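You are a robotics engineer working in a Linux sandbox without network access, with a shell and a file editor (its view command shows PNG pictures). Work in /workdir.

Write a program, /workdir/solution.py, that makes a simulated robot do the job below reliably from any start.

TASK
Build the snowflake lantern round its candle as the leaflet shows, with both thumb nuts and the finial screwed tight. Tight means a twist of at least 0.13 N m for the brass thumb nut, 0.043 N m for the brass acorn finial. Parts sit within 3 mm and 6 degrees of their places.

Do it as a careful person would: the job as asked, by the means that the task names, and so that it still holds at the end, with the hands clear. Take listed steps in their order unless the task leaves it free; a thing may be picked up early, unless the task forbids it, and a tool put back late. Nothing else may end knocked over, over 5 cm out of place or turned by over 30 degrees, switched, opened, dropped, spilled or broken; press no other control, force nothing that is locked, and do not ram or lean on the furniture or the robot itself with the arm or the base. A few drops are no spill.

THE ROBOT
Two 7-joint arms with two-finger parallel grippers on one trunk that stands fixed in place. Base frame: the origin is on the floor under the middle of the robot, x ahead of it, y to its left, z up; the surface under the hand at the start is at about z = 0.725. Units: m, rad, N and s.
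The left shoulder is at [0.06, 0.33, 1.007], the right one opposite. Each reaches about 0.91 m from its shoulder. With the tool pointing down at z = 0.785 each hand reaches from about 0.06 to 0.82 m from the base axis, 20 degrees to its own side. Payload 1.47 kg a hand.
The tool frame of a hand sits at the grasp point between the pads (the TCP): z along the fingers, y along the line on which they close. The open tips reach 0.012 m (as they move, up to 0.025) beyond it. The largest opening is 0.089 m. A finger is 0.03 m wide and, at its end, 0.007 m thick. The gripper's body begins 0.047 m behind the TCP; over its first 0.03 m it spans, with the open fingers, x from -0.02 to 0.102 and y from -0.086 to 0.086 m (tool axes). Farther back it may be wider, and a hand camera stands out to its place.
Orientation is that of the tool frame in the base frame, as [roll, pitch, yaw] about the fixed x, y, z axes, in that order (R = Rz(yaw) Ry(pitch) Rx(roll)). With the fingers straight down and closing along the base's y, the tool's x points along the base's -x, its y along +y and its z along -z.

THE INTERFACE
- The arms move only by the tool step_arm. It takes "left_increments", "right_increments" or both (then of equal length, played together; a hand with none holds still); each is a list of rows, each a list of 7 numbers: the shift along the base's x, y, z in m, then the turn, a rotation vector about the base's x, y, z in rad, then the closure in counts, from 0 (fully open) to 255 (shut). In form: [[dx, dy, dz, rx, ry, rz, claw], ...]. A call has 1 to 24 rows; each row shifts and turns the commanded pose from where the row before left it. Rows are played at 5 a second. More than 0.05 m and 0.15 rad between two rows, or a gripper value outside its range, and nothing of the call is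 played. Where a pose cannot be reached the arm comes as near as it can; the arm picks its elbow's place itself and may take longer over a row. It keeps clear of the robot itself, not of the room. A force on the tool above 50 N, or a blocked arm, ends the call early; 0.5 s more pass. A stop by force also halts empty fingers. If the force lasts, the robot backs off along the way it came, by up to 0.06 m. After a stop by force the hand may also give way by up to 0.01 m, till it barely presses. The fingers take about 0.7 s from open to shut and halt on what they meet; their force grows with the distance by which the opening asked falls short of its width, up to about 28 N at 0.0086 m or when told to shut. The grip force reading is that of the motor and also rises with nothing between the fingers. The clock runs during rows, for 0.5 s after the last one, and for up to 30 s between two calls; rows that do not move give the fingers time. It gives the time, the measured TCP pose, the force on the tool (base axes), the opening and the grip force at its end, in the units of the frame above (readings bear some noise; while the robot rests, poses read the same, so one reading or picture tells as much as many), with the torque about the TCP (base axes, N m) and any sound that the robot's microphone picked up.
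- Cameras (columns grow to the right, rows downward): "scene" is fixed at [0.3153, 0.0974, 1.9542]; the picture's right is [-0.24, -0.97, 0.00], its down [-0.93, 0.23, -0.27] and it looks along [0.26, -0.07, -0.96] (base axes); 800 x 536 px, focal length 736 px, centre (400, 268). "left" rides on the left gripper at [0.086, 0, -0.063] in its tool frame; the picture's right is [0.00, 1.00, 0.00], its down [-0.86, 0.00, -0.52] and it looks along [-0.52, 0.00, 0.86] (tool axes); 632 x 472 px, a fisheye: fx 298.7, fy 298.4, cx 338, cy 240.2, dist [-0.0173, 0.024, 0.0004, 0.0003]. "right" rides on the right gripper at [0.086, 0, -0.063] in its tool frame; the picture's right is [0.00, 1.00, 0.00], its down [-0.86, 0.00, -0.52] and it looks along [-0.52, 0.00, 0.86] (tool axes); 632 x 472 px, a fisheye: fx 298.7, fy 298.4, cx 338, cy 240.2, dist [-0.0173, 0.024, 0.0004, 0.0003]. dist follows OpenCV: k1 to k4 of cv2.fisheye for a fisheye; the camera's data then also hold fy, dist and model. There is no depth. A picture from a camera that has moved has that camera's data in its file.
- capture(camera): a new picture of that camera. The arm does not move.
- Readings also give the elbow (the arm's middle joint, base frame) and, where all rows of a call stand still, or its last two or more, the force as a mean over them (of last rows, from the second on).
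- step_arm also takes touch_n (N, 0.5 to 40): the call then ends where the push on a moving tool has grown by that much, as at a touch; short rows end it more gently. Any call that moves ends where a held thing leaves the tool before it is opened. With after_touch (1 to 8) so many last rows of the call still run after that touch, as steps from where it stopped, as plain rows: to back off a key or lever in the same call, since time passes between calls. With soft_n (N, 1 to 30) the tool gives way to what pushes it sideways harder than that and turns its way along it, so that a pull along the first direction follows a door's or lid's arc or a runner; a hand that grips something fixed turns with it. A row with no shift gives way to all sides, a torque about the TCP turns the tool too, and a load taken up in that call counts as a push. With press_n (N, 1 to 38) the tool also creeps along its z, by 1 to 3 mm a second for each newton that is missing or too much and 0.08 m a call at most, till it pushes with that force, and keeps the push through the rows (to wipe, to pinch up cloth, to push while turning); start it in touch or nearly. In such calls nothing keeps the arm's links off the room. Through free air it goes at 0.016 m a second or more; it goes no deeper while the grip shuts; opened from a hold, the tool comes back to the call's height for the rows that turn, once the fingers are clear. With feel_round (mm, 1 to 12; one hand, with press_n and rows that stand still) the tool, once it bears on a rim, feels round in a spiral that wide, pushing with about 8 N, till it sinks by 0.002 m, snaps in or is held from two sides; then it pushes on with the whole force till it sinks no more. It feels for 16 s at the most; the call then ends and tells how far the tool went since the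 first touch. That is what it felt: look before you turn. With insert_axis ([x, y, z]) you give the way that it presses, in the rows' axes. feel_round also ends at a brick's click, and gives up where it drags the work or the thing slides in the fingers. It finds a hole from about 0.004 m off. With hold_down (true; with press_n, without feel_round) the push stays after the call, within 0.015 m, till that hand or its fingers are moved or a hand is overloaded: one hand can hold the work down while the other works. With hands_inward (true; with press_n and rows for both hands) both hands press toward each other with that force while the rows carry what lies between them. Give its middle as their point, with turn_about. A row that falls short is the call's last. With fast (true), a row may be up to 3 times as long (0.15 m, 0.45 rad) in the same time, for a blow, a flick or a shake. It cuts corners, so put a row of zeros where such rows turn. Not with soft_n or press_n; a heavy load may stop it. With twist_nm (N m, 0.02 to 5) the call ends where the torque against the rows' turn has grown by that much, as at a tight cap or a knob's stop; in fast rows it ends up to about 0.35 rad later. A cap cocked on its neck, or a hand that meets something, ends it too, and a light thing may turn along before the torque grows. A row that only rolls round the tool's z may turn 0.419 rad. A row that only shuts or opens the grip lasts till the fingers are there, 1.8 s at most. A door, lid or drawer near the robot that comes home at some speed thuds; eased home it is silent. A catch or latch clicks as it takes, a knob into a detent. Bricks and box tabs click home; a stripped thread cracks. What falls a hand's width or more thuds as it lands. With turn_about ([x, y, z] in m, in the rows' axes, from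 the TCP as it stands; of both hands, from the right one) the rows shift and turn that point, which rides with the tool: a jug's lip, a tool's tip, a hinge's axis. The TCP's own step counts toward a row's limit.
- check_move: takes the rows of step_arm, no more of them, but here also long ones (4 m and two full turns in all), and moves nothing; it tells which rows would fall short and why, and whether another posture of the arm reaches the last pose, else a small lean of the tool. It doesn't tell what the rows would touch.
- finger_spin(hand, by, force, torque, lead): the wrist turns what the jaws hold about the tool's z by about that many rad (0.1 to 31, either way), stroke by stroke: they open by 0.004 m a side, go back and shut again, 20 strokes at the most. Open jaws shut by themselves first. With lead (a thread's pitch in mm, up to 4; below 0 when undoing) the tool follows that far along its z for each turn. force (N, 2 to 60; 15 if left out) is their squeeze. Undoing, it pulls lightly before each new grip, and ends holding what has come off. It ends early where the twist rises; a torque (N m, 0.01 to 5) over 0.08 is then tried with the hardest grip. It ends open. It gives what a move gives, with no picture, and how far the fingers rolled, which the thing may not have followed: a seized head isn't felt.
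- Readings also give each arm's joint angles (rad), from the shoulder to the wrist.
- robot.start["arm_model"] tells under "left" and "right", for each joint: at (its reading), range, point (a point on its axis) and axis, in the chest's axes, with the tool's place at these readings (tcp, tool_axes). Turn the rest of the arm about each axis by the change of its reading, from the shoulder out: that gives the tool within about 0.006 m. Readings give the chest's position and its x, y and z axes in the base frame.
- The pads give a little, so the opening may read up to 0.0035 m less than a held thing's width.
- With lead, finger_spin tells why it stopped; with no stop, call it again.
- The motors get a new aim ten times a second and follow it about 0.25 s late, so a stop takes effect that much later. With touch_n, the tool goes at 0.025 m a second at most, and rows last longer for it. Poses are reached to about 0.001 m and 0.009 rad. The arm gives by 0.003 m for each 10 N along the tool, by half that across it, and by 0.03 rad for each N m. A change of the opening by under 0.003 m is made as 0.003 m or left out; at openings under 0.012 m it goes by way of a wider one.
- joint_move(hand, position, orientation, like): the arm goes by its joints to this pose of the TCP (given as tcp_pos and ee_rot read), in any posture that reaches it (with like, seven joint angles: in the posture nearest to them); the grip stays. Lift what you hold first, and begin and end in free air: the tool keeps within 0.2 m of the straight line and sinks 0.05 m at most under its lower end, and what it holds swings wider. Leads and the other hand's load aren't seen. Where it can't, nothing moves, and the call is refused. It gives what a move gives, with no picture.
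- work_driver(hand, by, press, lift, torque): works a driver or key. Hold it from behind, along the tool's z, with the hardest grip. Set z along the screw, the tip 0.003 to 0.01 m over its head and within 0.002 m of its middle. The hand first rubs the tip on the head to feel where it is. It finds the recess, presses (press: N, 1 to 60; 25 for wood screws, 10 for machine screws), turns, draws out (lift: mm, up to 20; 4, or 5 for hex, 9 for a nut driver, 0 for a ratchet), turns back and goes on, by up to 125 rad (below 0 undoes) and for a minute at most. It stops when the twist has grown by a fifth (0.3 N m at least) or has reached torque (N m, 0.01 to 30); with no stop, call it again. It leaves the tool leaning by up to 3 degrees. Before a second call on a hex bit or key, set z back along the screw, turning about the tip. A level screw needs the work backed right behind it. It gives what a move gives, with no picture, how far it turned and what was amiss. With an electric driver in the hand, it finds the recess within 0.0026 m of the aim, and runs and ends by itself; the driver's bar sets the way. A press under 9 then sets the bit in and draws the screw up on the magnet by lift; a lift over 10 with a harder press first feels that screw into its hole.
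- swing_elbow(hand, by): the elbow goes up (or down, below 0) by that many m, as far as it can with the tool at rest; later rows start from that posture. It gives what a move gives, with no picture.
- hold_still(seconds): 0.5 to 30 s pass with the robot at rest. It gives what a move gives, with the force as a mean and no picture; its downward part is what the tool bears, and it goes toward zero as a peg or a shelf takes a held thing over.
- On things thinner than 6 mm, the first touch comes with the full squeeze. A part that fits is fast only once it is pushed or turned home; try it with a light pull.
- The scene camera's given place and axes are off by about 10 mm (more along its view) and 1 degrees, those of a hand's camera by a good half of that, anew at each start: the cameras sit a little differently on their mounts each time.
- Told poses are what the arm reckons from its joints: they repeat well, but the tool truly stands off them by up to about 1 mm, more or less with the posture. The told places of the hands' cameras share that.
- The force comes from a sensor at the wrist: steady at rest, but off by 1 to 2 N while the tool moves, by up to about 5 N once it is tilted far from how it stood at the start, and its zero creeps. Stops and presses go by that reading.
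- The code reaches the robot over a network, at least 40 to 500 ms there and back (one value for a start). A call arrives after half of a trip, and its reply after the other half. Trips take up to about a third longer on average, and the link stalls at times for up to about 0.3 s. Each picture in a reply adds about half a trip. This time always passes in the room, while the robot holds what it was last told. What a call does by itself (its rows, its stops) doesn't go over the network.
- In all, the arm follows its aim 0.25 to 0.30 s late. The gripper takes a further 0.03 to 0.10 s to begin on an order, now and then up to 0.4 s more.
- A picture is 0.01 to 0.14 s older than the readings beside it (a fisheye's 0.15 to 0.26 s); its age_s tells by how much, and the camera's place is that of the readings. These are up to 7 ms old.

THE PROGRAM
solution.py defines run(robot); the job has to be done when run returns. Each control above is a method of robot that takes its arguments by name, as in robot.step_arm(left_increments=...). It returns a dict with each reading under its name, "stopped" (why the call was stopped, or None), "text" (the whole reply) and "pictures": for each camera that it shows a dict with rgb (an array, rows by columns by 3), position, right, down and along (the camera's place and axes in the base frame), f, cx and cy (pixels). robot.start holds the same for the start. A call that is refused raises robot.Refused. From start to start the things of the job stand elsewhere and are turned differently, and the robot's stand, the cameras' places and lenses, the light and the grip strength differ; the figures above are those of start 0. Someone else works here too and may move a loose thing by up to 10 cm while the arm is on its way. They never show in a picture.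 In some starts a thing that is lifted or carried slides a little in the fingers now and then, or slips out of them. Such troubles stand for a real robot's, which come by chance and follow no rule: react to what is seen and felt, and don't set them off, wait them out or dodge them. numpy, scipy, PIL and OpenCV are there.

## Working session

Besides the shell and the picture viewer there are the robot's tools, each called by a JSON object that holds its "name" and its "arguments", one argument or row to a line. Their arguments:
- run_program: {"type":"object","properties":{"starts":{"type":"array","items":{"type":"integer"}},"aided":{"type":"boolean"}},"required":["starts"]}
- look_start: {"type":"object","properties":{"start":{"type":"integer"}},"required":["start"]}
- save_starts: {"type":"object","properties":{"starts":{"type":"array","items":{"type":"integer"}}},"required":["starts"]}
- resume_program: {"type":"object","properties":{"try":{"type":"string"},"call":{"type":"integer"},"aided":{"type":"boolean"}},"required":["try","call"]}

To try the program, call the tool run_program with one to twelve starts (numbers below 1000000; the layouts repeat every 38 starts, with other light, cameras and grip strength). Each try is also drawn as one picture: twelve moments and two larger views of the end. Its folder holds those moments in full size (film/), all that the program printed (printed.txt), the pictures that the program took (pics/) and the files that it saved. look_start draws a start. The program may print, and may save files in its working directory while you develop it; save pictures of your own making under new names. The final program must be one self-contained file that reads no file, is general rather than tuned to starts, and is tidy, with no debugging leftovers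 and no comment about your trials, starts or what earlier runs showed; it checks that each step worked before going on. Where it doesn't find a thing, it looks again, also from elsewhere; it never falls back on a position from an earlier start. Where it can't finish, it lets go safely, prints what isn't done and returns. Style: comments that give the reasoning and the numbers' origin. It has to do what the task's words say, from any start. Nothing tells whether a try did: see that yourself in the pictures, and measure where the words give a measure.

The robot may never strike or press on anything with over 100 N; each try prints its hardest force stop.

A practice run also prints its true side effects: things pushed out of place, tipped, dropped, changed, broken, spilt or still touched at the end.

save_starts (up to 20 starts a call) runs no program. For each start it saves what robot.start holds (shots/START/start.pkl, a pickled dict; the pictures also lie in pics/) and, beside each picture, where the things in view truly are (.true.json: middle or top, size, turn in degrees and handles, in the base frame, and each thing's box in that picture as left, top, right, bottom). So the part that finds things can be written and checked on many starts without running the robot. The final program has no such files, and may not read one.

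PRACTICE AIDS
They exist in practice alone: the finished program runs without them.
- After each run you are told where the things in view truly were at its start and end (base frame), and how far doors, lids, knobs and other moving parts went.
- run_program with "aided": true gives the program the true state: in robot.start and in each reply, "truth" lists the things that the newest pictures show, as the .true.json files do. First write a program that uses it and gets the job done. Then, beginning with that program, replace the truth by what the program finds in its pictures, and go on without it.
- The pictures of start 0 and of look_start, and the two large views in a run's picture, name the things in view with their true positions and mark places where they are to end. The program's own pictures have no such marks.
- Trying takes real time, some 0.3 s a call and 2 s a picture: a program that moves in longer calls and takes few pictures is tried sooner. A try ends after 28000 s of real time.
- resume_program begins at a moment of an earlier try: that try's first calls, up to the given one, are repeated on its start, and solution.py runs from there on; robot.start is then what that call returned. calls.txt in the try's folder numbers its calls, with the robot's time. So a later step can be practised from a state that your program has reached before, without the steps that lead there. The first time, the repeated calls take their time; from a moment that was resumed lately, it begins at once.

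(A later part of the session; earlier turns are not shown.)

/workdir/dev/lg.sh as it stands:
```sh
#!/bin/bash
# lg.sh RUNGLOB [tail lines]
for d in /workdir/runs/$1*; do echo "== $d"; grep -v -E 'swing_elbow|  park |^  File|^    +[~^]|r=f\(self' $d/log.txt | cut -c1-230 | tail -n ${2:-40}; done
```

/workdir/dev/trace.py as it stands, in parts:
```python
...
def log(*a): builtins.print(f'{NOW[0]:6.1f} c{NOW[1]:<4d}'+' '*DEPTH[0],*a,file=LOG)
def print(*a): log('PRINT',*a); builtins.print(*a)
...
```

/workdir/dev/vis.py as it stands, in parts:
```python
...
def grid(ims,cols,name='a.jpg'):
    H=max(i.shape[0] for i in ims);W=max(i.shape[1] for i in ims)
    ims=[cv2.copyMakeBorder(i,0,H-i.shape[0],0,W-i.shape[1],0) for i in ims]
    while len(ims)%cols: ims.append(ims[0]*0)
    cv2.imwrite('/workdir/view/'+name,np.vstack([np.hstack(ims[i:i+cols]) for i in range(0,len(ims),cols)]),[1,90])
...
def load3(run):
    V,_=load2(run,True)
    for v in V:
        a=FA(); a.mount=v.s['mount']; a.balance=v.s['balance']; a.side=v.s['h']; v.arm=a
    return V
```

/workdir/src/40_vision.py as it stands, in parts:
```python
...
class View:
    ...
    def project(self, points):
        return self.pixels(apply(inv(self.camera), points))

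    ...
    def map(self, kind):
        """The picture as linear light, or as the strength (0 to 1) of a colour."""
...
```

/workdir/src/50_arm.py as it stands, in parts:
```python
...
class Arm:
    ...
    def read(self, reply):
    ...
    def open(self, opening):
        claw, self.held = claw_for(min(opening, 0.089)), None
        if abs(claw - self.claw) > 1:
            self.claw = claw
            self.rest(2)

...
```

{"name": "run_program", "arguments": {
  "starts": [0,1,2,3,4,5,6,7,8,9,10,11],
  "aided": true
}}

```text
start 0: the program ran to its end; ended at 653 s after 328 calls; force stops 0; side effects: none; picture: runs/025_start0/film.png
truly, at the start (base frame, m): red lantern frame middle [0.635, 0.005, 0.81], turned -100.0 degrees; cream church candle middle [0.729, -0.145, 0.772], turned -40.0 degrees; snowflake pane middle [0.609, 0.182, 0.793], turned -76.0 degrees; snowflake pane middle [0.655, 0.194, 0.793], turned -76.0 degrees; snowflake pane middle [0.698, 0.204, 0.793], turned -76.0 degrees; snowflake pane middle [0.744, 0.216, 0.793], turned -76.0 degrees; red top rim middle [0.773, -0.357, 0.731], turned -57.0 degrees; green lantern roof middle [0.737, 0.366, 0.761], turned -105.0 degrees; brass thumb nut middle [0.649, -0.198, 0.732], turned 110.0 degrees; brass thumb nut middle [0.606, -0.325, 0.732], turned -79.0 degrees; brass acorn finial middle [0.427, 0.007, 0.737], turned 121.0 degrees
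truly, at the end (base frame, m): red lantern frame middle [0.634, 0.005, 0.81], turned -100.0 degrees; cream church candle middle [0.635, 0.004, 0.785], turned -35.0 degrees; snowflake pane middle [0.689, -0.006, 0.807], turned -100.0 degrees; snowflake pane middle [0.623, -0.05, 0.807], turned -10.0 degrees; snowflake pane middle [0.644, 0.06, 0.807], turned -10.0 degrees; snowflake pane middle [0.58, 0.014, 0.807], turned -100.0 degrees; red top rim middle [0.774, -0.093, 0.745], turned -91.0 degrees; green lantern roof middle [0.737, 0.366, 0.761], turned -105.0 degrees; brass thumb nut middle [0.649, -0.198, 0.732], turned 110.0 degrees; brass thumb nut middle [0.606, -0.325, 0.732], turned -79.0 degrees; brass acorn finial middle [0.427, 0.007, 0.737], turned 121.0 degrees
Setback: the rim slipped out of the fingers
Setback: the rim slipped out of the fingers
Setback: the rim slipped out of the fingers
Setback: a move is out of the reach of the right arm
Setback: a move is out of the reach of the right arm
Setback: a move is out of the reach of the right arm
Setback: a move is out of the reach of the right arm
Setback: a move is out of the reach of the right arm

start 1: the program ran to its end; ended at 560 s after 325 calls; force stops 0; side effects: lantern pane3 is still touched; picture: runs/025_start1/film.png
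truly, at the start (base frame, m): red lantern frame middle [0.569, -0.036, 0.81], turned -88.0 degrees; cream church candle middle [0.674, -0.177, 0.772], turned -38.0 degrees; snowflake pane middle [0.432, 0.197, 0.793], turned -119.0 degrees; snowflake pane middle [0.474, 0.174, 0.793], turned -119.0 degrees; snowflake pane middle [0.512, 0.154, 0.793], turned -119.0 degrees; snowflake pane middle [0.554, 0.131, 0.793], turned -119.0 degrees; red top rim middle [0.577, -0.384, 0.731], turned -47.0 degrees; green lantern roof middle [0.603, 0.356, 0.761], turned 100.0 degrees; brass thumb nut middle [0.684, -0.019, 0.732], turned -160.0 degrees; brass thumb nut middle [0.528, -0.215, 0.732], turned 164.0 degrees; brass acorn finial middle [0.742, 0.265, 0.737], turned -176.0 degrees; pane holder middle [0.493, 0.164, 0.739], turned -119.0 degrees
truly, at the end (base frame, m): red lantern frame middle [0.486, -0.065, 0.81], turned -92.0 degrees; cream church candle middle [0.485, -0.065, 0.785], turned 33.0 degrees; snowflake pane middle [0.432, 0.197, 0.793], turned -119.0 degrees; snowflake pane middle [0.474, 0.174, 0.793], turned -119.0 degrees; snowflake pane middle [0.512, 0.154, 0.793], turned -119.0 degrees; snowflake pane middle [0.359, -0.551, 0.979], turned -126.0 degrees; red top rim middle [0.577, -0.384, 0.731], turned -47.0 degrees; green lantern roof middle [0.603, 0.356, 0.761], turned 100.0 degrees; brass thumb nut middle [0.684, -0.019, 0.732], turned -160.0 degrees; brass thumb nut middle [0.528, -0.215, 0.732], turned 164.0 degrees; brass acorn finial middle [0.742, 0.265, 0.737], turned -176.0 degrees
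Setback: the pane does not go into its seat
Setback: the pane met something on its way down
Setback: the pane met something on its way down
Setback: the pane met something on its way down
Setback: the pane met something on its way down
Setback: the pane met something on its way down
Setback: the pane met something on its way down
Setback: the pane met something on its way down

start 2: the program ran to its end; ended at 1191 s after 466 calls; force stops 0; side effects: none; picture: runs/025_start2/film.png
truly, at the start (base frame, m): red lantern frame middle [0.564, -0.179, 0.81], turned -64.0 degrees; cream church candle middle [0.658, -0.342, 0.772], turned -5.0 degrees; snowflake pane middle [0.6, 0.035, 0.793], turned -90.0 degrees; snowflake pane middle [0.648, 0.035, 0.793], turned -90.0 degrees; snowflake pane middle [0.692, 0.035, 0.793], turned -90.0 degrees; snowflake pane middle [0.74, 0.035, 0.793], turned -90.0 degrees; red top rim middle [0.762, -0.531, 0.731], turned -13.0 degrees; green lantern roof middle [0.695, 0.22, 0.761], turned -85.0 degrees; brass thumb nut middle [0.562, -0.416, 0.732], turned -123.0 degrees; brass thumb nut middle [0.725, -0.275, 0.732], turned 44.0 degrees; brass acorn finial middle [0.497, -0.037, 0.737], turned 156.0 degrees
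truly, at the end (base frame, m): red lantern frame middle [0.563, -0.18, 0.81], turned -65.0 degrees; snowflake pane middle [0.539, -0.13, 0.807], turned -155.0 degrees; red top rim middle [0.563, -0.181, 0.877], turned 116.0 degrees; green lantern roof middle [0.563, -0.181, 0.911], turned -63.0 degrees; brass thumb nut middle [0.489, -0.154, 0.89], turned -4.0 degrees; brass thumb nut middle [0.638, -0.207, 0.89], turned 40.0 degrees; brass acorn finial middle [0.563, -0.181, 0.955], turned 152.0 degrees

start 3: the program ran to its end; ended at 702 s after 399 calls; force stops 0; side effects: lantern pane1 is still touched; picture: runs/025_start3/film.png
truly, at the start (base frame, m): red lantern frame middle [0.523, 0.13, 0.81], turned -102.0 degrees; cream church candle middle [0.58, -0.011, 0.772], turned -1.0 degrees; snowflake pane middle [0.593, 0.332, 0.793], turned -90.0 degrees; snowflake pane middle [0.641, 0.332, 0.793], turned -90.0 degrees; snowflake pane middle [0.685, 0.332, 0.793], turned -90.0 degrees; snowflake pane middle [0.733, 0.332, 0.793], turned -90.0 degrees; red top rim middle [0.747, -0.23, 0.731], turned 45.0 degrees; green lantern roof middle [0.424, 0.494, 0.761], turned 77.0 degrees; brass thumb nut middle [0.476, -0.015, 0.732], turned 119.0 degrees; brass thumb nut middle [0.381, -0.1, 0.732], turned -92.0 degrees; brass acorn finial middle [0.706, 0.15, 0.737], turned -180.0 degrees; pane holder middle [0.663, 0.332, 0.739], turned -90.0 degrees
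truly, at the end (base frame, m): red lantern frame middle [0.523, 0.13, 0.81], turned -102.0 degrees; cream church candle middle [0.523, 0.13, 0.785], turned -74.0 degrees; snowflake pane middle [0.593, 0.332, 0.793], turned -90.0 degrees; snowflake pane middle [0.512, 0.076, 0.971], turned -12.0 degrees; snowflake pane middle [0.578, 0.118, 0.807], turned -102.0 degrees; snowflake pane middle [0.407, -0.128, 0.736], turned -53.0 degrees; red top rim middle [0.747, -0.23, 0.731], turned 45.0 degrees; green lantern roof middle [0.424, 0.494, 0.761], turned 77.0 degrees; brass thumb nut middle [0.476, -0.015, 0.732], turned 119.0 degrees; brass thumb nut middle [0.382, -0.1, 0.732], turned -91.0 degrees; brass acorn finial middle [0.706, 0.15, 0.737], turned -180.0 degrees; pane holder middle [0.663, 0.332, 0.739], turned -90.0 degrees; snowflake lantern leaflet middle [0.879, 0.15, 0.858], turned -90.0 degrees
Not found: other nut
Setback: no free way for the left arm
Left out a viewpoint: no free way for the left arm
Left out a viewpoint: no free way for the left arm
Not found: other nut
Setback: no free way for the left arm
Setback: no free way for the left arm
Left out a viewpoint: no free way for the left arm
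Left out a viewpoint: no free way for the left arm
Not found: other nut
CRASH ion.py", line 636, in likeness
    shape, colour = view.silhouette(kind.shape, T), view.map(kind.colour)
                                                    ~~~~~~~~^^^^^^^^^^^^^
  File "solution.py", line 470, in map
    share, full = COLOURS[kind]
                  ~~~~~~~^^^^^^
KeyError: 'glass'

start 4: the program ran to its end; ended at 1264 s after 504 calls; force stops 0; side effects: none; picture: runs/025_start4/film.png
truly, at the start (base frame, m): red lantern frame middle [0.625, 0.112, 0.81], turned -100.0 degrees; cream church candle middle [0.685, -0.02, 0.772], turned -178.0 degrees; snowflake pane middle [0.618, 0.333, 0.793], turned -105.0 degrees; snowflake pane middle [0.664, 0.321, 0.793], turned -105.0 degrees; snowflake pane middle [0.707, 0.31, 0.793], turned -105.0 degrees; snowflake pane middle [0.753, 0.297, 0.793], turned -105.0 degrees; red top rim middle [0.59, -0.25, 0.731], turned 12.0 degrees; green lantern roof middle [0.614, 0.486, 0.761], turned 86.0 degrees; brass thumb nut middle [0.478, -0.087, 0.732], turned -62.0 degrees; brass thumb nut middle [0.738, -0.184, 0.732], turned -65.0 degrees; brass acorn finial middle [0.488, 0.161, 0.737], turned -58.0 degrees
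truly, at the end (base frame, m): red lantern frame middle [0.625, 0.113, 0.81], turned -101.0 degrees; snowflake pane middle [0.57, 0.124, 0.807], turned -101.0 degrees; red top rim middle [0.625, 0.114, 0.877], turned -101.0 degrees; green lantern roof middle [0.625, 0.114, 0.911], turned 79.0 degrees; brass thumb nut middle [0.58, 0.179, 0.89], turned 130.0 degrees; brass thumb nut middle [0.669, 0.047, 0.89], turned 158.0 degrees; brass acorn finial middle [0.625, 0.114, 0.955], turned -64.0 degrees
Setback: the nut slipped out of the fingers

start 5: the program ran to its end; ended at 1142 s after 438 calls; force stops 0; side effects: none; picture: runs/025_start5/film.png
truly, at the start (base frame, m): red lantern frame middle [0.4, -0.134, 0.81], turned 15.0 degrees; cream church candle middle [0.588, -0.139, 0.772], turned 9.0 degrees; snowflake pane middle [0.582, 0.098, 0.793], turned -83.0 degrees; snowflake pane middle [0.629, 0.104, 0.793], turned -83.0 degrees; snowflake pane middle [0.673, 0.109, 0.793], turned -83.0 degrees; snowflake pane middle [0.72, 0.115, 0.793], turned -83.0 degrees; red top rim middle [0.639, -0.37, 0.731], turned 11.0 degrees; green lantern roof middle [0.806, 0.345, 0.761], turned 90.0 degrees; brass thumb nut middle [0.648, -0.007, 0.732], turned 149.0 degrees; brass thumb nut middle [0.563, -0.074, 0.732], turned -125.0 degrees; brass acorn finial middle [0.701, 0.312, 0.737], turned -62.0 degrees; pane holder middle [0.651, 0.107, 0.739], turned -83.0 degrees
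truly, at the end (base frame, m): red lantern frame middle [0.4, -0.133, 0.81], turned 15.0 degrees; cream church candle middle [0.4, -0.133, 0.785], turned -115.0 degrees; snowflake pane middle [0.385, -0.08, 0.807], turned 15.0 degrees; snowflake pane middle [0.346, -0.147, 0.807], turned -75.0 degrees; snowflake pane middle [0.454, -0.119, 0.807], turned -75.0 degrees; snowflake pane middle [0.415, -0.188, 0.807], turned -165.0 degrees; red top rim middle [0.399, -0.134, 0.877], turned 15.0 degrees; green lantern roof middle [0.399, -0.134, 0.911], turned -74.0 degrees; brass thumb nut middle [0.36, -0.202, 0.89], turned 51.0 degrees; brass thumb nut middle [0.44, -0.065, 0.89], turned 148.0 degrees; brass acorn finial middle [0.399, -0.134, 0.955], turned 43.0 degrees

start 6: the program ran to its end; ended at 1304 s after 467 calls; force stops 0; side effects: none; picture: runs/025_start6/film.png
truly, at the start (base frame, m): red lantern frame middle [0.519, -0.013, 0.81], turned 56.0 degrees; cream church candle middle [0.671, -0.053, 0.772], turned 57.0 degrees; snowflake pane middle [0.566, 0.24, 0.793], turned -97.0 degrees; snowflake pane middle [0.614, 0.234, 0.793], turned -97.0 degrees; snowflake pane middle [0.657, 0.229, 0.793], turned -97.0 degrees; snowflake pane middle [0.705, 0.224, 0.793], turned -97.0 degrees; red top rim middle [0.742, -0.338, 0.731], turned 154.0 degrees; green lantern roof middle [0.797, 0.416, 0.761], turned -105.0 degrees; brass thumb nut middle [0.459, -0.186, 0.732], turned 160.0 degrees; brass thumb nut middle [0.705, -0.134, 0.732], turned 112.0 degrees; brass acorn finial middle [0.581, 0.354, 0.737], turned -172.0 degrees; pane holder middle [0.635, 0.232, 0.739], turned -97.0 degrees
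truly, at the end (base frame, m): red lantern frame middle [0.518, -0.011, 0.81], turned 57.0 degrees; cream church candle middle [0.519, -0.012, 0.785], turned -90.0 degrees; snowflake pane middle [0.47, 0.018, 0.807], turned 57.0 degrees; snowflake pane middle [0.548, 0.036, 0.807], turned -33.0 degrees; snowflake pane middle [0.564, -0.042, 0.807], turned 57.0 degrees; snowflake pane middle [0.487, -0.058, 0.807], turned -32.0 degrees; red top rim middle [0.517, -0.011, 0.877], turned 57.0 degrees; green lantern roof middle [0.516, -0.011, 0.911], turned -32.0 degrees; brass thumb nut middle [0.535, -0.089, 0.89], turned 160.0 degrees; brass thumb nut middle [0.501, 0.066, 0.89], turned 128.0 degrees; brass acorn finial middle [0.516, -0.011, 0.955], turned -71.0 degrees
Setback: the roof is not where it was

start 7: the program ran to its end; ended at 1240 s after 466 calls; force stops 0; side effects: none; picture: runs/025_start7/film.png
truly, at the start (base frame, m): red lantern frame middle [0.619, 0.042, 0.81], turned 79.0 degrees; cream church candle middle [0.525, -0.104, 0.772], turned -3.0 degrees; snowflake pane middle [0.512, 0.218, 0.793], turned -89.0 degrees; snowflake pane middle [0.56, 0.219, 0.793], turned -89.0 degrees; snowflake pane middle [0.604, 0.22, 0.793], turned -89.0 degrees; snowflake pane middle [0.652, 0.221, 0.793], turned -89.0 degrees; red top rim middle [0.616, -0.298, 0.731], turned 16.0 degrees; green lantern roof middle [0.555, 0.404, 0.761], turned 93.0 degrees; brass thumb nut middle [0.485, 0.092, 0.732], turned 22.0 degrees; brass thumb nut middle [0.618, -0.079, 0.732], turned -74.0 degrees; brass acorn finial middle [0.74, 0.402, 0.737], turned 154.0 degrees; pane holder middle [0.582, 0.219, 0.739], turned -89.0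 degrees; snowflake lantern leaflet middle [0.843, 0.024, 0.858], turned -85.0 degrees
truly, at the end (base frame, m): red lantern frame middle [0.619, 0.043, 0.81], turned 77.0 degrees; cream church candle middle [0.618, 0.043, 0.785], turned 113.0 degrees; snowflake pane middle [0.564, 0.056, 0.807], turned -103.0 degrees; red top rim middle [0.62, 0.042, 0.877], turned -103.0 degrees; green lantern roof middle [0.62, 0.042, 0.911], turned 167.0 degrees; brass thumb nut middle [0.66, -0.024, 0.89], turned -46.0 degrees; brass thumb nut middle [0.577, 0.111, 0.89], turned 102.0 degrees; brass acorn finial middle [0.62, 0.042, 0.955], turned -44.0 degrees

start 8: the program ran to its end; ended at 915 s after 524 calls; force stops 0; side effects: none; picture: runs/025_start8/film.png
truly, at the start (base frame, m): red lantern frame middle [0.611, 0.05, 0.81], turned -167.0 degrees; cream church candle middle [0.459, -0.251, 0.772], turned 168.0 degrees; snowflake pane middle [0.588, 0.275, 0.793], turned -95.0 degrees; snowflake pane middle [0.635, 0.271, 0.793], turned -95.0 degrees; snowflake pane middle [0.679, 0.267, 0.793], turned -95.0 degrees; snowflake pane middle [0.727, 0.263, 0.793], turned -95.0 degrees; red top rim middle [0.655, -0.356, 0.731], turned -46.0 degrees; green lantern roof middle [0.548, 0.444, 0.761], turned -55.0 degrees; brass thumb nut middle [0.438, -0.122, 0.732], turned -157.0 degrees; brass thumb nut middle [0.688, -0.209, 0.732], turned -33.0 degrees; brass acorn finial middle [0.817, 0.338, 0.737], turned -99.0 degrees
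truly, at the end (base frame, m): red lantern frame middle [0.61, 0.054, 0.81], turned -167.0 degrees; cream church candle middle [0.611, 0.054, 0.785], turned -123.0 degrees; snowflake pane middle [0.428, -0.05, 0.734], turned -128.0 degrees; snowflake pane middle [0.623, -0.001, 0.807], turned 13.0 degrees; snowflake pane middle [0.556, 0.04, 0.807], turned -77.0 degrees; snowflake pane middle [0.597, 0.108, 0.807], turned 13.0 degrees; red top rim middle [0.655, -0.356, 0.731], turned -46.0 degrees; green lantern roof middle [0.548, 0.444, 0.761], turned -55.0 degrees; brass thumb nut middle [0.438, -0.122, 0.732], turned -157.0 degrees; brass thumb nut middle [0.688, -0.209, 0.732], turned -33.0 degrees; brass acorn finial middle [0.817, 0.338, 0.737], turned -99.0 degrees; pane holder middle [0.657, 0.269, 0.739], turned -95.0 degrees
Not found: other nut
Setback: the pane does not go into its seat
Setback: the pane met something on its way down
Not found: other nut
CRASH ile "solution.py", line 484, in sample
    values = cv2.remap(self.map(kind), grid, None, cv2.INTER_LINEAR, borderMode=cv2.BORDER_REPLICATE)
                       ~~~~~~~~^^^^^^
  File "solution.py", line 470, in map
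    share, full = COLOURS[kind]
                  ~~~~~~~^^^^^^
KeyError: 'glass'

start 9: the program ran to its end; ended at 1246 s after 510 calls; force stops 0; side effects: none; picture: runs/025_start9/film.png
truly, at the start (base frame, m): red lantern frame middle [0.597, -0.019, 0.81], turned -108.0 degrees; cream church candle middle [0.759, -0.008, 0.772], turned 36.0 degrees; snowflake pane middle [0.557, 0.176, 0.793], turned -97.0 degrees; snowflake pane middle [0.605, 0.17, 0.793], turned -97.0 degrees; snowflake pane middle [0.648, 0.165, 0.793], turned -97.0 degrees; snowflake pane middle [0.696, 0.159, 0.793], turned -97.0 degrees; red top rim middle [0.726, -0.305, 0.731], turned 103.0 degrees; green lantern roof middle [0.711, 0.455, 0.761], turned 164.0 degrees; brass thumb nut middle [0.69, -0.147, 0.732], turned -49.0 degrees; brass thumb nut middle [0.771, 0.134, 0.732], turned 178.0 degrees; brass acorn finial middle [0.616, 0.304, 0.737], turned 138.0 degrees; pane holder middle [0.627, 0.167, 0.739], turned -97.0 degrees
truly, at the end (base frame, m): red lantern frame middle [0.596, -0.019, 0.81], turned -108.0 degrees; cream church candle middle [0.597, -0.02, 0.785], turned 59.0 degrees; snowflake pane middle [0.65, -0.036, 0.807], turned -108.0 degrees; snowflake pane middle [0.613, 0.034, 0.807], turned -18.0 degrees; snowflake pane middle [0.542, -0.002, 0.807], turned -108.0 degrees; red top rim middle [0.595, -0.019, 0.877], turned 72.0 degrees; green lantern roof middle [0.595, -0.019, 0.911], turned -107.0 degrees; brass thumb nut middle [0.561, 0.052, 0.89], turned -63.0 degrees; brass thumb nut middle [0.632, -0.089, 0.89], turned -132.0 degrees; brass acorn finial middle [0.595, -0.019, 0.955], turned -106.0 degrees

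start 10: the program ran to its end; ended at 1474 s after 587 calls; force stops 0; side effects: none; picture: runs/025_start10/film.png
truly, at the start (base frame, m): red lantern frame middle [0.525, -0.114, 0.81], turned -93.0 degrees; cream church candle middle [0.661, -0.191, 0.772], turned -179.0 degrees; snowflake pane middle [0.522, 0.132, 0.793], turned -90.0 degrees; snowflake pane middle [0.57, 0.132, 0.793], turned -90.0 degrees; snowflake pane middle [0.614, 0.132, 0.793], turned -90.0 degrees; snowflake pane middle [0.662, 0.132, 0.793], turned -90.0 degrees; red top rim middle [0.597, -0.395, 0.731], turned 47.0 degrees; green lantern roof middle [0.779, 0.286, 0.761], turned -29.0 degrees; brass thumb nut middle [0.444, 0.079, 0.732], turned 39.0 degrees; brass thumb nut middle [0.57, -0.264, 0.732], turned -142.0 degrees; brass acorn finial middle [0.747, 0.18, 0.737], turned -27.0 degrees
truly, at the end (base frame, m): red lantern frame middle [0.522, -0.113, 0.81], turned -95.0 degrees; cream church candle middle [0.522, -0.113, 0.785], turned -122.0 degrees; snowflake pane middle [0.577, -0.117, 0.807], turned 85.0 degrees; snowflake pane middle [0.527, -0.056, 0.807], turned -5.0 degrees; snowflake pane middle [0.466, -0.108, 0.807], turned -95.0 degrees; red top rim middle [0.522, -0.114, 0.877], turned 85.0 degrees; green lantern roof middle [0.522, -0.114, 0.911], turned -4.0 degrees; brass thumb nut middle [0.471, -0.052, 0.89], turned 73.0 degrees; brass thumb nut middle [0.573, -0.173, 0.89], turned -84.0 degrees; brass acorn finial middle [0.522, -0.114, 0.955], turned -35.0 degrees
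Setback: the candle slipped out of the fingers
Setback: the nut did not come tight
Setback: the roof slipped out of the fingers

start 11: the program ran to its end; ended at 1502 s after 513 calls; force stops 0; side effects: none; picture: runs/025_start11/film.png
truly, at the start (base frame, m): red lantern frame middle [0.475, -0.024, 0.81], turned -111.0 degrees; cream church candle middle [0.667, 0.092, 0.772], turned -34.0 degrees; snowflake pane middle [0.542, 0.232, 0.793], turned -87.0 degrees; snowflake pane middle [0.589, 0.234, 0.793], turned -87.0 degrees; snowflake pane middle [0.633, 0.237, 0.793], turned -87.0 degrees; snowflake pane middle [0.681, 0.239, 0.793], turned -87.0 degrees; red top rim middle [0.734, -0.295, 0.731], turned 108.0 degrees; green lantern roof middle [0.704, 0.452, 0.761], turned 38.0 degrees; brass thumb nut middle [0.624, -0.162, 0.732], turned -79.0 degrees; brass thumb nut middle [0.735, -0.063, 0.732], turned -55.0 degrees; brass acorn finial middle [0.558, 0.367, 0.737], turned -135.0 degrees; pane holder middle [0.611, 0.235, 0.739], turned -87.0 degrees
truly, at the end (base frame, m): red lantern frame middle [0.475, -0.023, 0.81], turned -111.0 degrees; cream church candle middle [0.474, -0.023, 0.785], turned 56.0 degrees; snowflake pane middle [0.423, -0.003, 0.807], turned -111.0 degrees; snowflake pane middle [0.496, 0.029, 0.807], turned -21.0 degrees; snowflake pane middle [0.454, -0.075, 0.807], turned -21.0 degrees; snowflake pane middle [0.528, -0.043, 0.807], turned 69.0 degrees; red top rim middle [0.476, -0.023, 0.877], turned -111.0 degrees; green lantern roof middle [0.476, -0.023, 0.911], turned -20.0 degrees; brass thumb nut middle [0.507, -0.095, 0.89], turned -17.0 degrees; brass thumb nut middle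 [0.443, 0.05, 0.89], turned -120.0 degrees; brass acorn finial middle [0.476, -0.023, 0.955], turned 119.0 degrees
```

```bash
cd /workdir; dev/lg.sh 025_start0 1000 | awk '/build_in rim/{f=1} f' | grep -v -E 'enter True|  look' | cut -c1-200 | head -50
```

```text
 437.1 c218  build_in rim
 437.1 c218   take right rim <0.7265 -0.3899 0.7519 y122.1 t0.0>
 443.4 c222     = enter False other nut <0.6073 -0.3272 0.7250 y0.0 t0.0> ttilt 0 err [1.3, -2.2, 0.1] yaw -11.0 
 443.4 c222    = see 0.0023 rim <0.7729 -0.3584 0.7250 y122.1 t0.0> ttilt 0 err [-0.1, -1.4, 0.0] yaw -0.9 
 445.6 c224    = see 0.0004 rim <0.7731 -0.3585 0.7250 y122.2 t0.0> ttilt 0 err [0.1, -1.5, 0.0] yaw -0.8 
 456.1 c229   = take True op 0.0308 
 456.1 c229   bring right
 459.1 c231    STOP in row 9 (right hand): the held thing left the tool; the comma [0.7034, -0.2625, 0.9665] [0.1, -1.0, 0.7] [0.15, 0.03, -0.01] {'heard': 'thud'}
 459.1 c231  PRINT Setback: the rim slipped out of the fingers
 459.1 c231  recover
 459.1 c231   let_go right [-0.      0.0001  0.045 ]
 462.3 c233  survey
 510.1 c261  build_in rim
 510.1 c261   take right rim <0.7135 -0.3054 0.7519 y113.0 t0.0>
 536.8 c268    = see 0.0006 rim <0.7642 -0.2834 0.7250 y112.9 t0.0> ttilt 0 err [0.2, -1.4, -0.0] yaw -0.1 
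 538.9 c270    = see 0.0003 rim <0.7643 -0.2832 0.7250 y112.9 t0.0> ttilt 0 err [0.3, -1.2, -0.0] yaw -0.1 
 549.8 c276    STOP in row 5 (right hand): the held thing left the tool; the comma [0.7135, -0.305, 0.7848] [0.9, -0.7, 0.3] [0.11, 0.15, 0.0] {}
 549.8 c276  PRINT Setback: the rim slipped out of the fingers
 549.8 c276  recover
 549.8 c276   let_go right [-0.0001 -0.0002  0.045 ]
 553.0 c278  survey
 598.0 c304  build_in rim
 598.0 c304   take right rim <0.7137 -0.3059 0.7519 y113.5 t0.0>
 625.1 c312    = see 0.0017 rim <0.7637 -0.2834 0.7250 y113.0 t0.0> ttilt 0 err [0.7, -1.4, -0.0] yaw 0.0 
 627.3 c314    = see 0.0004 rim <0.7637 -0.2836 0.7250 y112.9 t0.0> ttilt 0 err [0.7, -1.6, -0.0] yaw -0.1 
 636.8 c319   = take True op 0.0308 
 636.8 c319   bring right
 640.6 c321    STOP in row 13 (right hand): the held thing left the tool; the comm [0.6622, -0.0318, 0.9803] [0.5, -1.1, 0.2] [0.18, 0.1, 0.01] {'heard': 'thud'}
 640.6 c321  PRINT Setback: the rim slipped out of the fingers
 640.6 c321  recover
 640.6 c321   let_go right [-0.0003  0.0001  0.045 ]
 642.1 c322  PRINT Setback: a move is out of the reach of the right arm
 642.1 c322  recover
 642.1 c322   let_go right [-0.0003  0.0001  0.045 ]
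 643.6 c323  PRINT Setback: a move is out of the reach of the right arm
 643.6 c323  recover
 643.6 c323   let_go right [-0.0003  0.0001  0.045 ]
 645.1 c324  PRINT Setback: a move is out of the reach of the right arm
 645.1 c324  recover
 645.1 c324   let_go right [-0.0003  0.0001  0.045 ]
 646.6 c325  PRINT Setback: a move is out of the reach of the right arm
 646.6 c325  recover
 646.6 c325   let_go right [-0.0003  0.0001  0.045 ]
 648.1 c326  PRINT Setback: a move is out of the reach of the right arm
 652.9 c328  END
```

```bash
cd /workdir; dev/lg.sh '025_start1/' 1000 >/dev/null 2>&1; grep -v -E 'swing_elbow|park |enter True|  look' runs/025_start1/log.txt | cut -c1-200 | head -48
```

```text
   0.0 c0    recover
   1.8 c1     = lower False (0.0050)<0.4164 0.2031 1.0436 y180.0 t0.1>[ 0.1 -0.3  0.1] 
   3.9 c2     = lower False (0.0050)<0.4428 -0.1339 0.9833 y179.9 t0.1>[ 0.2  0.1 -0.1] 
   3.9 c2     let_go right [ 0.0001 -0.      0.045 ]
   5.3 c3    survey
  54.2 c31   drag_frame
  54.2 c31    take left frame <0.5150 -0.0942 0.8607 y-88.1 t0.0>
  76.4 c36     = see 0.0010 frame <0.5696 -0.0360 0.7250 y92.2 t0.0> ttilt 0 err [0.6, -0.0, -12.0] yaw 0.2 
  78.1 c38     = see 0.0003 frame <0.5694 -0.0358 0.7250 y92.2 t0.0> ttilt 0 err [0.4, 0.2, -12.0] yaw 0.2 
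  88.6 c46    = take True op 0.0180 
  95.9 c49     STOP in row 6 (left hand): the force on the tool changed by as much [0.4289, -0.1178, 0.8608] [-0.2, -0.3, 0.1] [0.06, 0.04, -0.02] {}
  95.9 c49    = lower True (0.0050)<0.4289 -0.1178 0.8608 y-88.2 t0.1>[-0.2 -0.3  0.1] foot 0.7252 
  95.9 c49    let_go left [0.   0.   0.08]
  98.8 c51   learn_cameras
 157.9 c89   build_in candle
 157.9 c89    take right candle <0.6738 -0.1773 0.8124 y-76.0 t0.0>
 177.3 c98     = see 0.0010 candle <0.6736 -0.1764 0.7250 y0.0 t0.0> ttilt 0 err [-0.4, 0.6, -0.5] yaw 38.0 
 178.9 c100    = see 0.0005 candle <0.6733 -0.1767 0.7250 y0.0 t0.0> ttilt 0 err [-0.7, 0.3, -0.5] yaw 38.0 
 191.3 c109   = take True op 0.0495 
 191.3 c109   bring right
 195.5 c112    = see_in_hand None grasp [1.9, -0.3, 84.8] tilt 1.9  ttilt 0 err [0.1, -0.2, 0.5] yaw 41.6 
 195.5 c112    = see 0.0013 frame <0.4825 -0.0602 0.7250 y91.4 t0.0> ttilt 0 err [-0.5, -0.2, -12.0] yaw -0.6 
 195.5 c112   = bring <0.0000 0.0000 0.0130 y0.0 t0.0>  
 195.5 c112   set_in right <0.0000 0.0000 0.0130 y0.0 t0.0>
 209.2 c119    = hover True <0.4801 -0.0606 0.8347 y1.9 t0.0> 
 212.0 c120    = lower False (0.0090)<0.4811 -0.0604 0.8261 y1.9 t0.1>[ 0.7 -0.2 -1.5] foot 0.7413 
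 213.6 c121     STOP in row 5 (right hand): the force on the tool changed by as muc [0.481, -0.0606, 0.825] [1.2, -0.3, -1.7] [-0.05, 0.03, 0.0] {}
 213.6 c121    = lower True (0.0090)<0.4810 -0.0606 0.8250 y1.9 t0.1>[ 1.2 -0.3 -1.7] foot 0.7402 
 213.6 c121   let_go right [0.  0.  0.1]
 216.8 c123  build_in pane
 216.8 c123   take right pane <0.5548 0.1299 0.8521 y61.4 t0.0>
 221.3 c127    = see 0.0025 holder <0.4923 0.1626 0.7250 y61.7 t0.0> ttilt 0 err [-0.7, -1.4, 0.0] yaw 0.7 
 222.9 c129    = see 0.0017 holder <0.4912 0.1626 0.7250 y61.3 t0.0> ttilt 0 err [-1.8, -1.4, 0.0] yaw 0.3 
 234.8 c138   = take True op 0.0029 
 234.8 c138   bring right
 241.5 c142    = see_in_hand None grasp [0.0, -0.0, 120.4] tilt 0.3  ttilt 1 err [-0.7, 1.4, 10.5] yaw -0.3 
 241.5 c142    = see 0.0005 frame <0.4822 -0.0602 0.7250 y91.5 t0.0> ttilt 0 err [-0.8, -0.2, -12.0] yaw -0.5 
 241.5 c142   = bring <-0.0000 -0.0560 0.0200 y180.0 t0.0>  
 241.5 c142   set_in right <-0.0000 -0.0560 0.0200 y180.0 t0.0>
 248.3 c148    = hover True <0.5398 -0.0589 1.0201 y-88.8 t0.3> 
 256.8 c150    = lower False (0.0340)<0.5394 -0.0583 0.9852 y-88.8 t0.2>[ 0.   0.5 -0.7] foot 0.8648 
 264.2 c152     STOP in row 6 (right hand): the force on the tool changed by as muc [0.5394, -0.0578, 0.8757] [0.1, 0.9, 0.7] [-0.11, 0.09, -0.02] {}
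 264.2 c152    = lower True (0.1158,0.0040,8)<0.5394 -0.0578 0.8757 y-88.9 t0.5>[0.1 0.9 0.7] foot 0.7553 
 271.6 c155    = see_in_hand None grasp [0.0, -0.0, 120.4] tilt 0.1  ttilt 1 err [0.0, 1.3, 10.3] yaw 0.1 
 273.9 c157    = hover True <0.5383 -0.0590 1.0203 y-88.4 t0.3> 
 282.4 c159    = lower False (0.0340)<0.5383 -0.0585 0.9858 y-88.4 t0.3>[ 0.9  0.2 -0.7] foot 0.8654 
 289.8 c161     STOP in row 6 (right hand): the force on the tool changed by as muc [0.5386, -0.0576, 0.8758] [2.3, 2.4, 0.6] [-0.08, 0.04, -0.07] {}
 289.8 c161    = lower True (0.1164,0.0040,8)<0.5386 -0.0576 0.8758 y-88.5 t0.4>[2.3 2.4 0.6] foot 0.7554 
```

```bash
cd /workdir; for s in 0 1 2 3 4 5 6 7 8 9 10 11; do echo "== $s"; python - <<EOF
import re
cur=''
for l in open('runs/025_start$s/log.txt'):
    m=re.search(r'build_in (.*)',l)
    if m: cur=m[1]
    if 'see_in_hand' in l:
        g=eval(re.search(r'grasp (\[.*?\])',l)[1]); e=re.search(r'err (\[.*?\])',l); e=eval(e[1]) if e else None
        t=float(re.search(r'tilt ([\d.]+)',l)[1]); tt=re.search(r'ttilt (\d+)',l); tt=int(tt[1]) if tt else -1
        if e is None or max(map(abs,e[:2]))>2 or abs(e[2]+(4.8 if cur=='roof' else 0))>2 or tt>1 or t>2.5:
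            k=(cur,round(e[2]) if e else 0)
            if k!=globals().get('last'): print(l[:12],cur,g,'tilt',t,tt,e)
            last=k
    if 'left the tool' in l: print(l[:12],cur,'LEFT',l[l.index('['):].strip())
EOF
done
```

```text
== 0
 175.6 c88   candle [0.8, -0.1, 86.0] tilt 1.7 0 [1.3, 2.1, 1.0]
 459.1 c231  rim LEFT [0.7034, -0.2625, 0.9665] [0.1, -1.0, 0.7] [0.15, 0.03, -0.01] {'heard': 'thud'}
 549.8 c276  rim LEFT [0.7135, -0.305, 0.7848] [0.9, -0.7, 0.3] [0.11, 0.15, 0.0] {}
 640.6 c321  rim LEFT [0.6622, -0.0318, 0.9803] [0.5, -1.1, 0.2] [0.18, 0.1, 0.01] {'heard': 'thud'}
== 1
 241.5 c142  pane [0.0, -0.0, 120.4] tilt 0.3 1 [-0.7, 1.4, 10.5]
 414.0 c231  pane [0.0, -0.0, 120.4] tilt 0.1 1 [0.1, 1.2, 10.6]
 428.1 c240  pane [0.0, -0.0, 120.4] tilt 0.2 1 [-0.6, 1.6, 10.5]
 504.5 c287  pane [0.0, -0.0, 120.4] tilt 0.3 1 [-0.2, 1.6, 10.6]
 515.2 c292  pane [0.0, -0.0, 120.4] tilt 0.2 1 [0.3, -1.0, 13.6]
 529.8 c302  pane [0.0, -0.0, 120.4] tilt 0.5 1 [-1.9, -0.1, 16.7]
 546.9 c317  pane [0.0, -0.0, 120.4] tilt 0.3 1 [-1.3, 0.4, 16.3]
 552.5 c322  pane [0.0, -0.0, 120.4] tilt 0.4 1 [-1.5, -0.2, 16.8]
== 2
 940.6 c399  finial [23.1, 0.1, 21.9] tilt 84.5 85 [-0.4, -0.6, 1.1]
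== 3
== 4
 680.9 c331  nut LEFT [0.431, -0.0198, 0.9048] [-0.1, -0.4, 0.2] [0.05, -0.03, -0.01] {'heard': 'thud'}
1022.6 c456  finial [-13.0, 0.1, 33.1] tilt 0.3 2 [0.1, -0.1, -0.0]
== 5
 880.9 c362  roof [-1.6, 0.0, 66.5] tilt 0.1 0 [0.1, -1.0, -7.6]
== 6
== 7
 990.9 c407  finial [-22.5, 0.2, 22.2] tilt 87.4 85 [-0.0, 0.6, 0.1]
== 8
 231.0 c140  candle [1.9, -0.1, 84.3] tilt 1.7 0 [0.1, -3.5, 2.4]
 435.7 c264  pane [-21.9, 0.0, 118.2] tilt 0.2 1 [-1.4, 0.1, 7.1]
 446.7 c270  pane [-21.9, 0.0, 118.2] tilt 0.2 1 [-1.2, 0.5, 7.7]
 460.8 c279  pane [-21.9, 0.0, 118.2] tilt 0.4 2 [-1.3, 0.3, 7.4]
 487.7 c296  pane [-21.9, 0.0, 118.2] tilt 0.2 1 [-1.7, 0.1, 6.5]
 498.9 c302  pane [-21.9, 0.0, 118.2] tilt 0.4 2 [-1.5, 0.9, 6.6]
 666.4 c386  pane [-21.9, 0.0, 118.2] tilt 0.5 1 [-1.5, -0.1, 6.4]
 697.8 c400  pane [-21.9, 0.0, 118.2] tilt 0.2 0 [-0.7, -0.1, 6.6]
 743.8 c423  pane [-21.9, 0.0, 118.2] tilt 0.1 1 [-1.6, -0.0, 7.6]
 751.0 c427  pane [-21.9, 0.0, 118.2] tilt 0.2 1 [0.8, -0.1, 6.3]
 763.8 c433  pane [-21.9, 0.0, 118.2] tilt 0.2 0 [-1.4, -1.3, 6.9]
== 9
 388.6 c234  pane [-21.3, 0.0, 118.8] tilt 0.1 0 [-0.1, -2.1, 0.3]
1009.1 c450  finial [-22.4, 0.1, 22.0] tilt 87.8 85 [-0.1, 0.3, -0.1]
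== 10
 154.7 c93   candle LEFT [0.6598, -0.1909, 0.9825] [0.0, 0.1, 0.4] [-0.01, 0.0, -0.01] {}
 231.2 c139  candle [2.9, 0.5, 84.6] tilt 1.4 0 [2.9, -1.0, 2.1]
1114.4 c443  roof [-21.3, 0.1, 69.7] tilt 2.2 3 [0.1, 0.7, -5.0]
1145.2 c464  roof LEFT [0.3657, 0.062, 0.9745] [0.7, 0.5, 0.1] [-0.09, 0.11, 0.01] {}
== 11
1253.2 c463  finial [-12.0, -0.1, 31.3] tilt 0.5 2 [0.6, -0.1, 0.6]
```

```bash
cd /workdir; for s in 3 8; do grep -E 'enter' runs/025_start$s/log.txt | cut -c1-150 | head -11 | tail -5; done; grep -v -E 'swing_elbow|park |  look' runs/025_start3/log.txt | grep -B9 -m1 'no free way' | cut -c1-220;  grep -v -E 'swing_elbow|park |  look' runs/025_start10/log.txt | grep -B14 -A6 -m1 'not come tight' | cut -c1-260; grep -h SPIN runs/025_start{2,5}/log.txt | sed -E "s/.*'torque': ([0-9.]+).*'stopped': ([^,]*),.*'fingers rolled': /\1 \2 /" | cut -c1-150; cat > dev/t14.py <<'EOF'
exec(open('/workdir/dev/vis.py').read())
ims=[]
for run,ps in(('025_start3',[(.476,-.015,.732),(.381,-.1,.732)]),('025_start8',[(.438,-.122,.732),(.688,-.209,.732)])):
    V=load3(run)
    for p in ps:
        for v in V[:6]:
            u=v.project(np.array(p)).astype(int); im=cv2.copyMakeBorder(v.raw[...,::-1],400,400,400,400,0)
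            u=u.clip(-300,800)+400; ims.append(cv2.resize(im[u[1]-30:u[1]+30,u[0]-30:u[0]+30],None,fx=3,fy=3))
grid(ims,6)
EOF
python dev/t14.py
```

```text
  55.2 c32    = enter True finial <0.6872 0.1529 0.7348 y-0.7 t85.3> ttilt 85 err [0.3, 2.7, -0.6] yaw -0.7 
  55.2 c32    = enter True nut <0.4736 -0.0157 0.7250 y0.0 t0.0> ttilt 0 err [-2.4, -0.7, 0.1] yaw -29.0 
  55.2 c32    = enter False other nut 
 114.5 c60    = enter False other nut 
 152.0 c84    = enter False other nut cpu 4
  46.9 c31    = enter True finial <0.8135 0.3188 0.7348 y78.2 t85.3> ttilt 85 err [0.4, -0.5, -0.6] yaw -2.8 
  46.9 c31    = enter True nut <0.6900 -0.2103 0.7250 y0.0 t0.0> ttilt 0 err [2.0, -1.3, 0.1] yaw 33.0 
  46.9 c31    = enter False other nut 
 106.2 c59    = enter False other nut 
 142.9 c83    = enter False other nut cpu 3
  55.2 c32    = enter True nut <0.4736 -0.0157 0.7250 y0.0 t0.0> ttilt 0 err [-2.4, -0.7, 0.1] yaw -29.0 
  55.2 c32    = enter False other nut 
 114.5 c60    = enter False other nut 
 152.0 c84    = enter False other nut cpu 4
 152.0 c84    PRINT Not found: other nut
 152.0 c84   drag_frame
 152.0 c84   learn_cameras
 218.9 c124  build_in candle
 218.9 c124   take right candle <0.5803 -0.0127 0.8124 y-118.6 t0.0>
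 218.9 c124  PRINT Setback: no free way for the left arm
 592.1 c366   bring right
 596.3 c369    = see_in_hand None grasp [-1.1, -0.0, 27.5] tilt 0.1  ttilt 0 err [-0.2, 0.1, 0.3] yaw -44.7 
 596.3 c369    = see 0.0010 frame <0.5246 -0.1152 0.7250 y86.9 t0.0> ttilt 0 err [0.6, -1.2, -6.0] yaw -0.1 
 596.3 c369   = bring <-0.0560 -0.0560 0.1580 y0.0 t0.0>  
 596.3 c369   set_on_stud right <-0.0560 -0.0560 0.1580 y0.0 t0.0>
 599.0 c371    = hover True <0.5787 -0.1740 0.9262 y-3.1 t0.1> 
 601.9 c372     STOP in row 12 (right hand): the force on the tool changed by as mu [0.5788, -0.1739, 0.917] [0.2, 0.8, 1.0] [-0.12, 0.05, 0.01] {}
 601.9 c372    = lower True (0.0150)<0.5788 -0.1739 0.9170 y-3.1 t0.1>[0.2 0.8 1. ] foot 0.8895 
 601.9 c372   screw right nut <-0.0560 -0.0560 0.1580 y0.0 t0.0>
 669.6 c379    SPIN {'hand': 'right', 'lead': 1.0, 'by': 31, 'torque': 0.22} {'stopped': None, 'time_s': 669.6, 'fingers rolled': 18.151, 'strokes': 7} [0.5775, -0.1741, 0.9139] [-0.09, 0.06, 0.02]
 738.2 c380    SPIN {'hand': 'right', 'lead': 1.0, 'by': 31, 'torque': 0.22} {'stopped': None, 'time_s': 738.2, 'fingers rolled': 18.85, 'strokes': 7} [0.5775, -0.1745, 0.9109] [-0.15, 0.08, 0.02]
 793.0 c381    SPIN {'hand': 'right', 'lead': 1.0, 'by': 16.998999999999995, 'torque': 0.22} {'stopped': 'the twist at the wrist rose to the torque asked for', 'time_s': 793.0, 'fingers rolled': 6.353, 'strokes': 7} [0.5772, -0.1747, 0.9107] [-0.12, 0.09, 0.01
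 842.6 c382    SPIN {'hand': 'right', 'lead': 1.0, 'by': 10.645999999999994, 'torque': 0.22} {'stopped': 'the twist at the wrist rose to the torque asked for', 'time_s': 842.6, 'fingers rolled': 7.54, 'strokes': 7} [0.5779, -0.1752, 0.9094] [-0.16, 0.06, 0.02]
 884.0 c383    SPIN {'hand': 'right', 'lead': 1.0, 'by': 3.1059999999999945, 'torque': 0.22} {'stopped': 'the twist at the wrist rose to the torque asked for', 'time_s': 884.0, 'fingers rolled': 2.758, 'strokes': 6} [0.5778, -0.1761, 0.9096] [-0.14, 0.05, 0.01
 884.0 c383  PRINT Setback: the nut did not come tight
 884.0 c383  recover
 884.0 c383   let_go right [ 0.0005 -0.0007  0.045 ]
 886.6 c385  build_in other nut
 886.6 c385   take right other nut <0.4436 0.0787 0.7534 y-13.2 t0.0>
 891.6 c389    = see 0.0003 other nut <0.4439 0.0788 0.7250 y0.0 t0.0> ttilt 0 err [-0.1, -0.2, 0.1] yaw -39.0 
 893.1 c391    = see 0.0008 other nut <0.4442 0.0781 0.7250 y0.0 t0.0> ttilt 0 err [0.2, -0.9, 0.1] yaw -39.0 
0.22 None 17.279, 'strokes': 7} [0.6388, -0.2055, 0.9144] [0.02, -0.06, -0.01]
0.22 None 18.85, 'strokes': 7} [0.6399, -0.2057, 0.9125] [0.04, 0.04, -0.01]
0.22 'the twist at the wrist rose to the torque asked for' 1.885, 'strokes': 3} [0.6395, -0.2063, 0.912] [-0.01, -0.02, -0.01]
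0.22 'the twist at the wrist rose to the torque asked for' 0.017, 'strokes': 2} [0.6395, -0.2064, 0.912] [0.05, 0.03, -0.01]
0.22 None 20.769, 'strokes': 7} [0.4894, -0.1537, 0.9149] [0.07, -0.01, -0.01]
0.22 'the twist at the wrist rose to the torque asked for' 17.069, 'strokes': 8} [0.4885, -0.1539, 0.9128] [0.04, -0.04, -0.02]
0.22 'the twist at the wrist rose to the torque asked for' 0.017, 'strokes': 2} [0.4882, -0.1539, 0.9127] [0.05, -0.05, -0.01]
0.11 None 20.246, 'strokes': 7} [0.5636, -0.1807, 0.9801] [-0.01, -0.1, -0.01]
0.11 'the twist at the wrist rose to the torque asked for' 17.453, 'strokes': 8} [0.5636, -0.1803, 0.9775] [0.01, -0.1, -0.01]
0.11 'the twist at the wrist rose to the torque asked for' 0.035, 'strokes': 2} [0.5636, -0.1804, 0.9775] [-0.02, -0.1, -0.02]
0.22 None 16.93, 'strokes': 6} [0.3595, -0.2028, 0.9154] [-0.04, 0.1, -0.01]
0.22 None 15.708, 'strokes': 6} [0.359, -0.2033, 0.9132] [-0.07, 0.07, -0.01]
0.22 'the twist at the wrist rose to the torque asked for' 5.393, 'strokes': 4} [0.3593, -0.2034, 0.9128] [-0.03, 0.03, -0.01]
0.22 'the twist at the wrist rose to the torque asked for' 0.489, 'strokes': 2} [0.3592, -0.2036, 0.9127] [-0.04, 0.02, -0.01]
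0.22 None 19.548, 'strokes': 7} [0.4393, -0.0656, 0.9144] [-0.09, 0.01, 0.0]
0.22 'the twist at the wrist rose to the torque asked for' 18.483, 'strokes': 8} [0.4395, -0.0654, 0.912] [-0.1, 0.0, 0.0]
0.22 'the twist at the wrist rose to the torque asked for' 0.995, 'strokes': 2} [0.4389, -0.0652, 0.9122] [-0.11, 0.06, 0.0]
0.11 None 21.118, 'strokes': 7} [0.3995, -0.1361, 0.9804] [0.14, 0.05, 0.0]
0.11 None 16.057, 'strokes': 6} [0.4005, -0.1355, 0.9819] [0.15, 0.08, 0.01]
0.11 'the twist at the wrist rose to the torque asked for' 0.349, 'strokes': 2} [0.4008, -0.136, 0.9824] [0.13, 0.06, 0.01]
```

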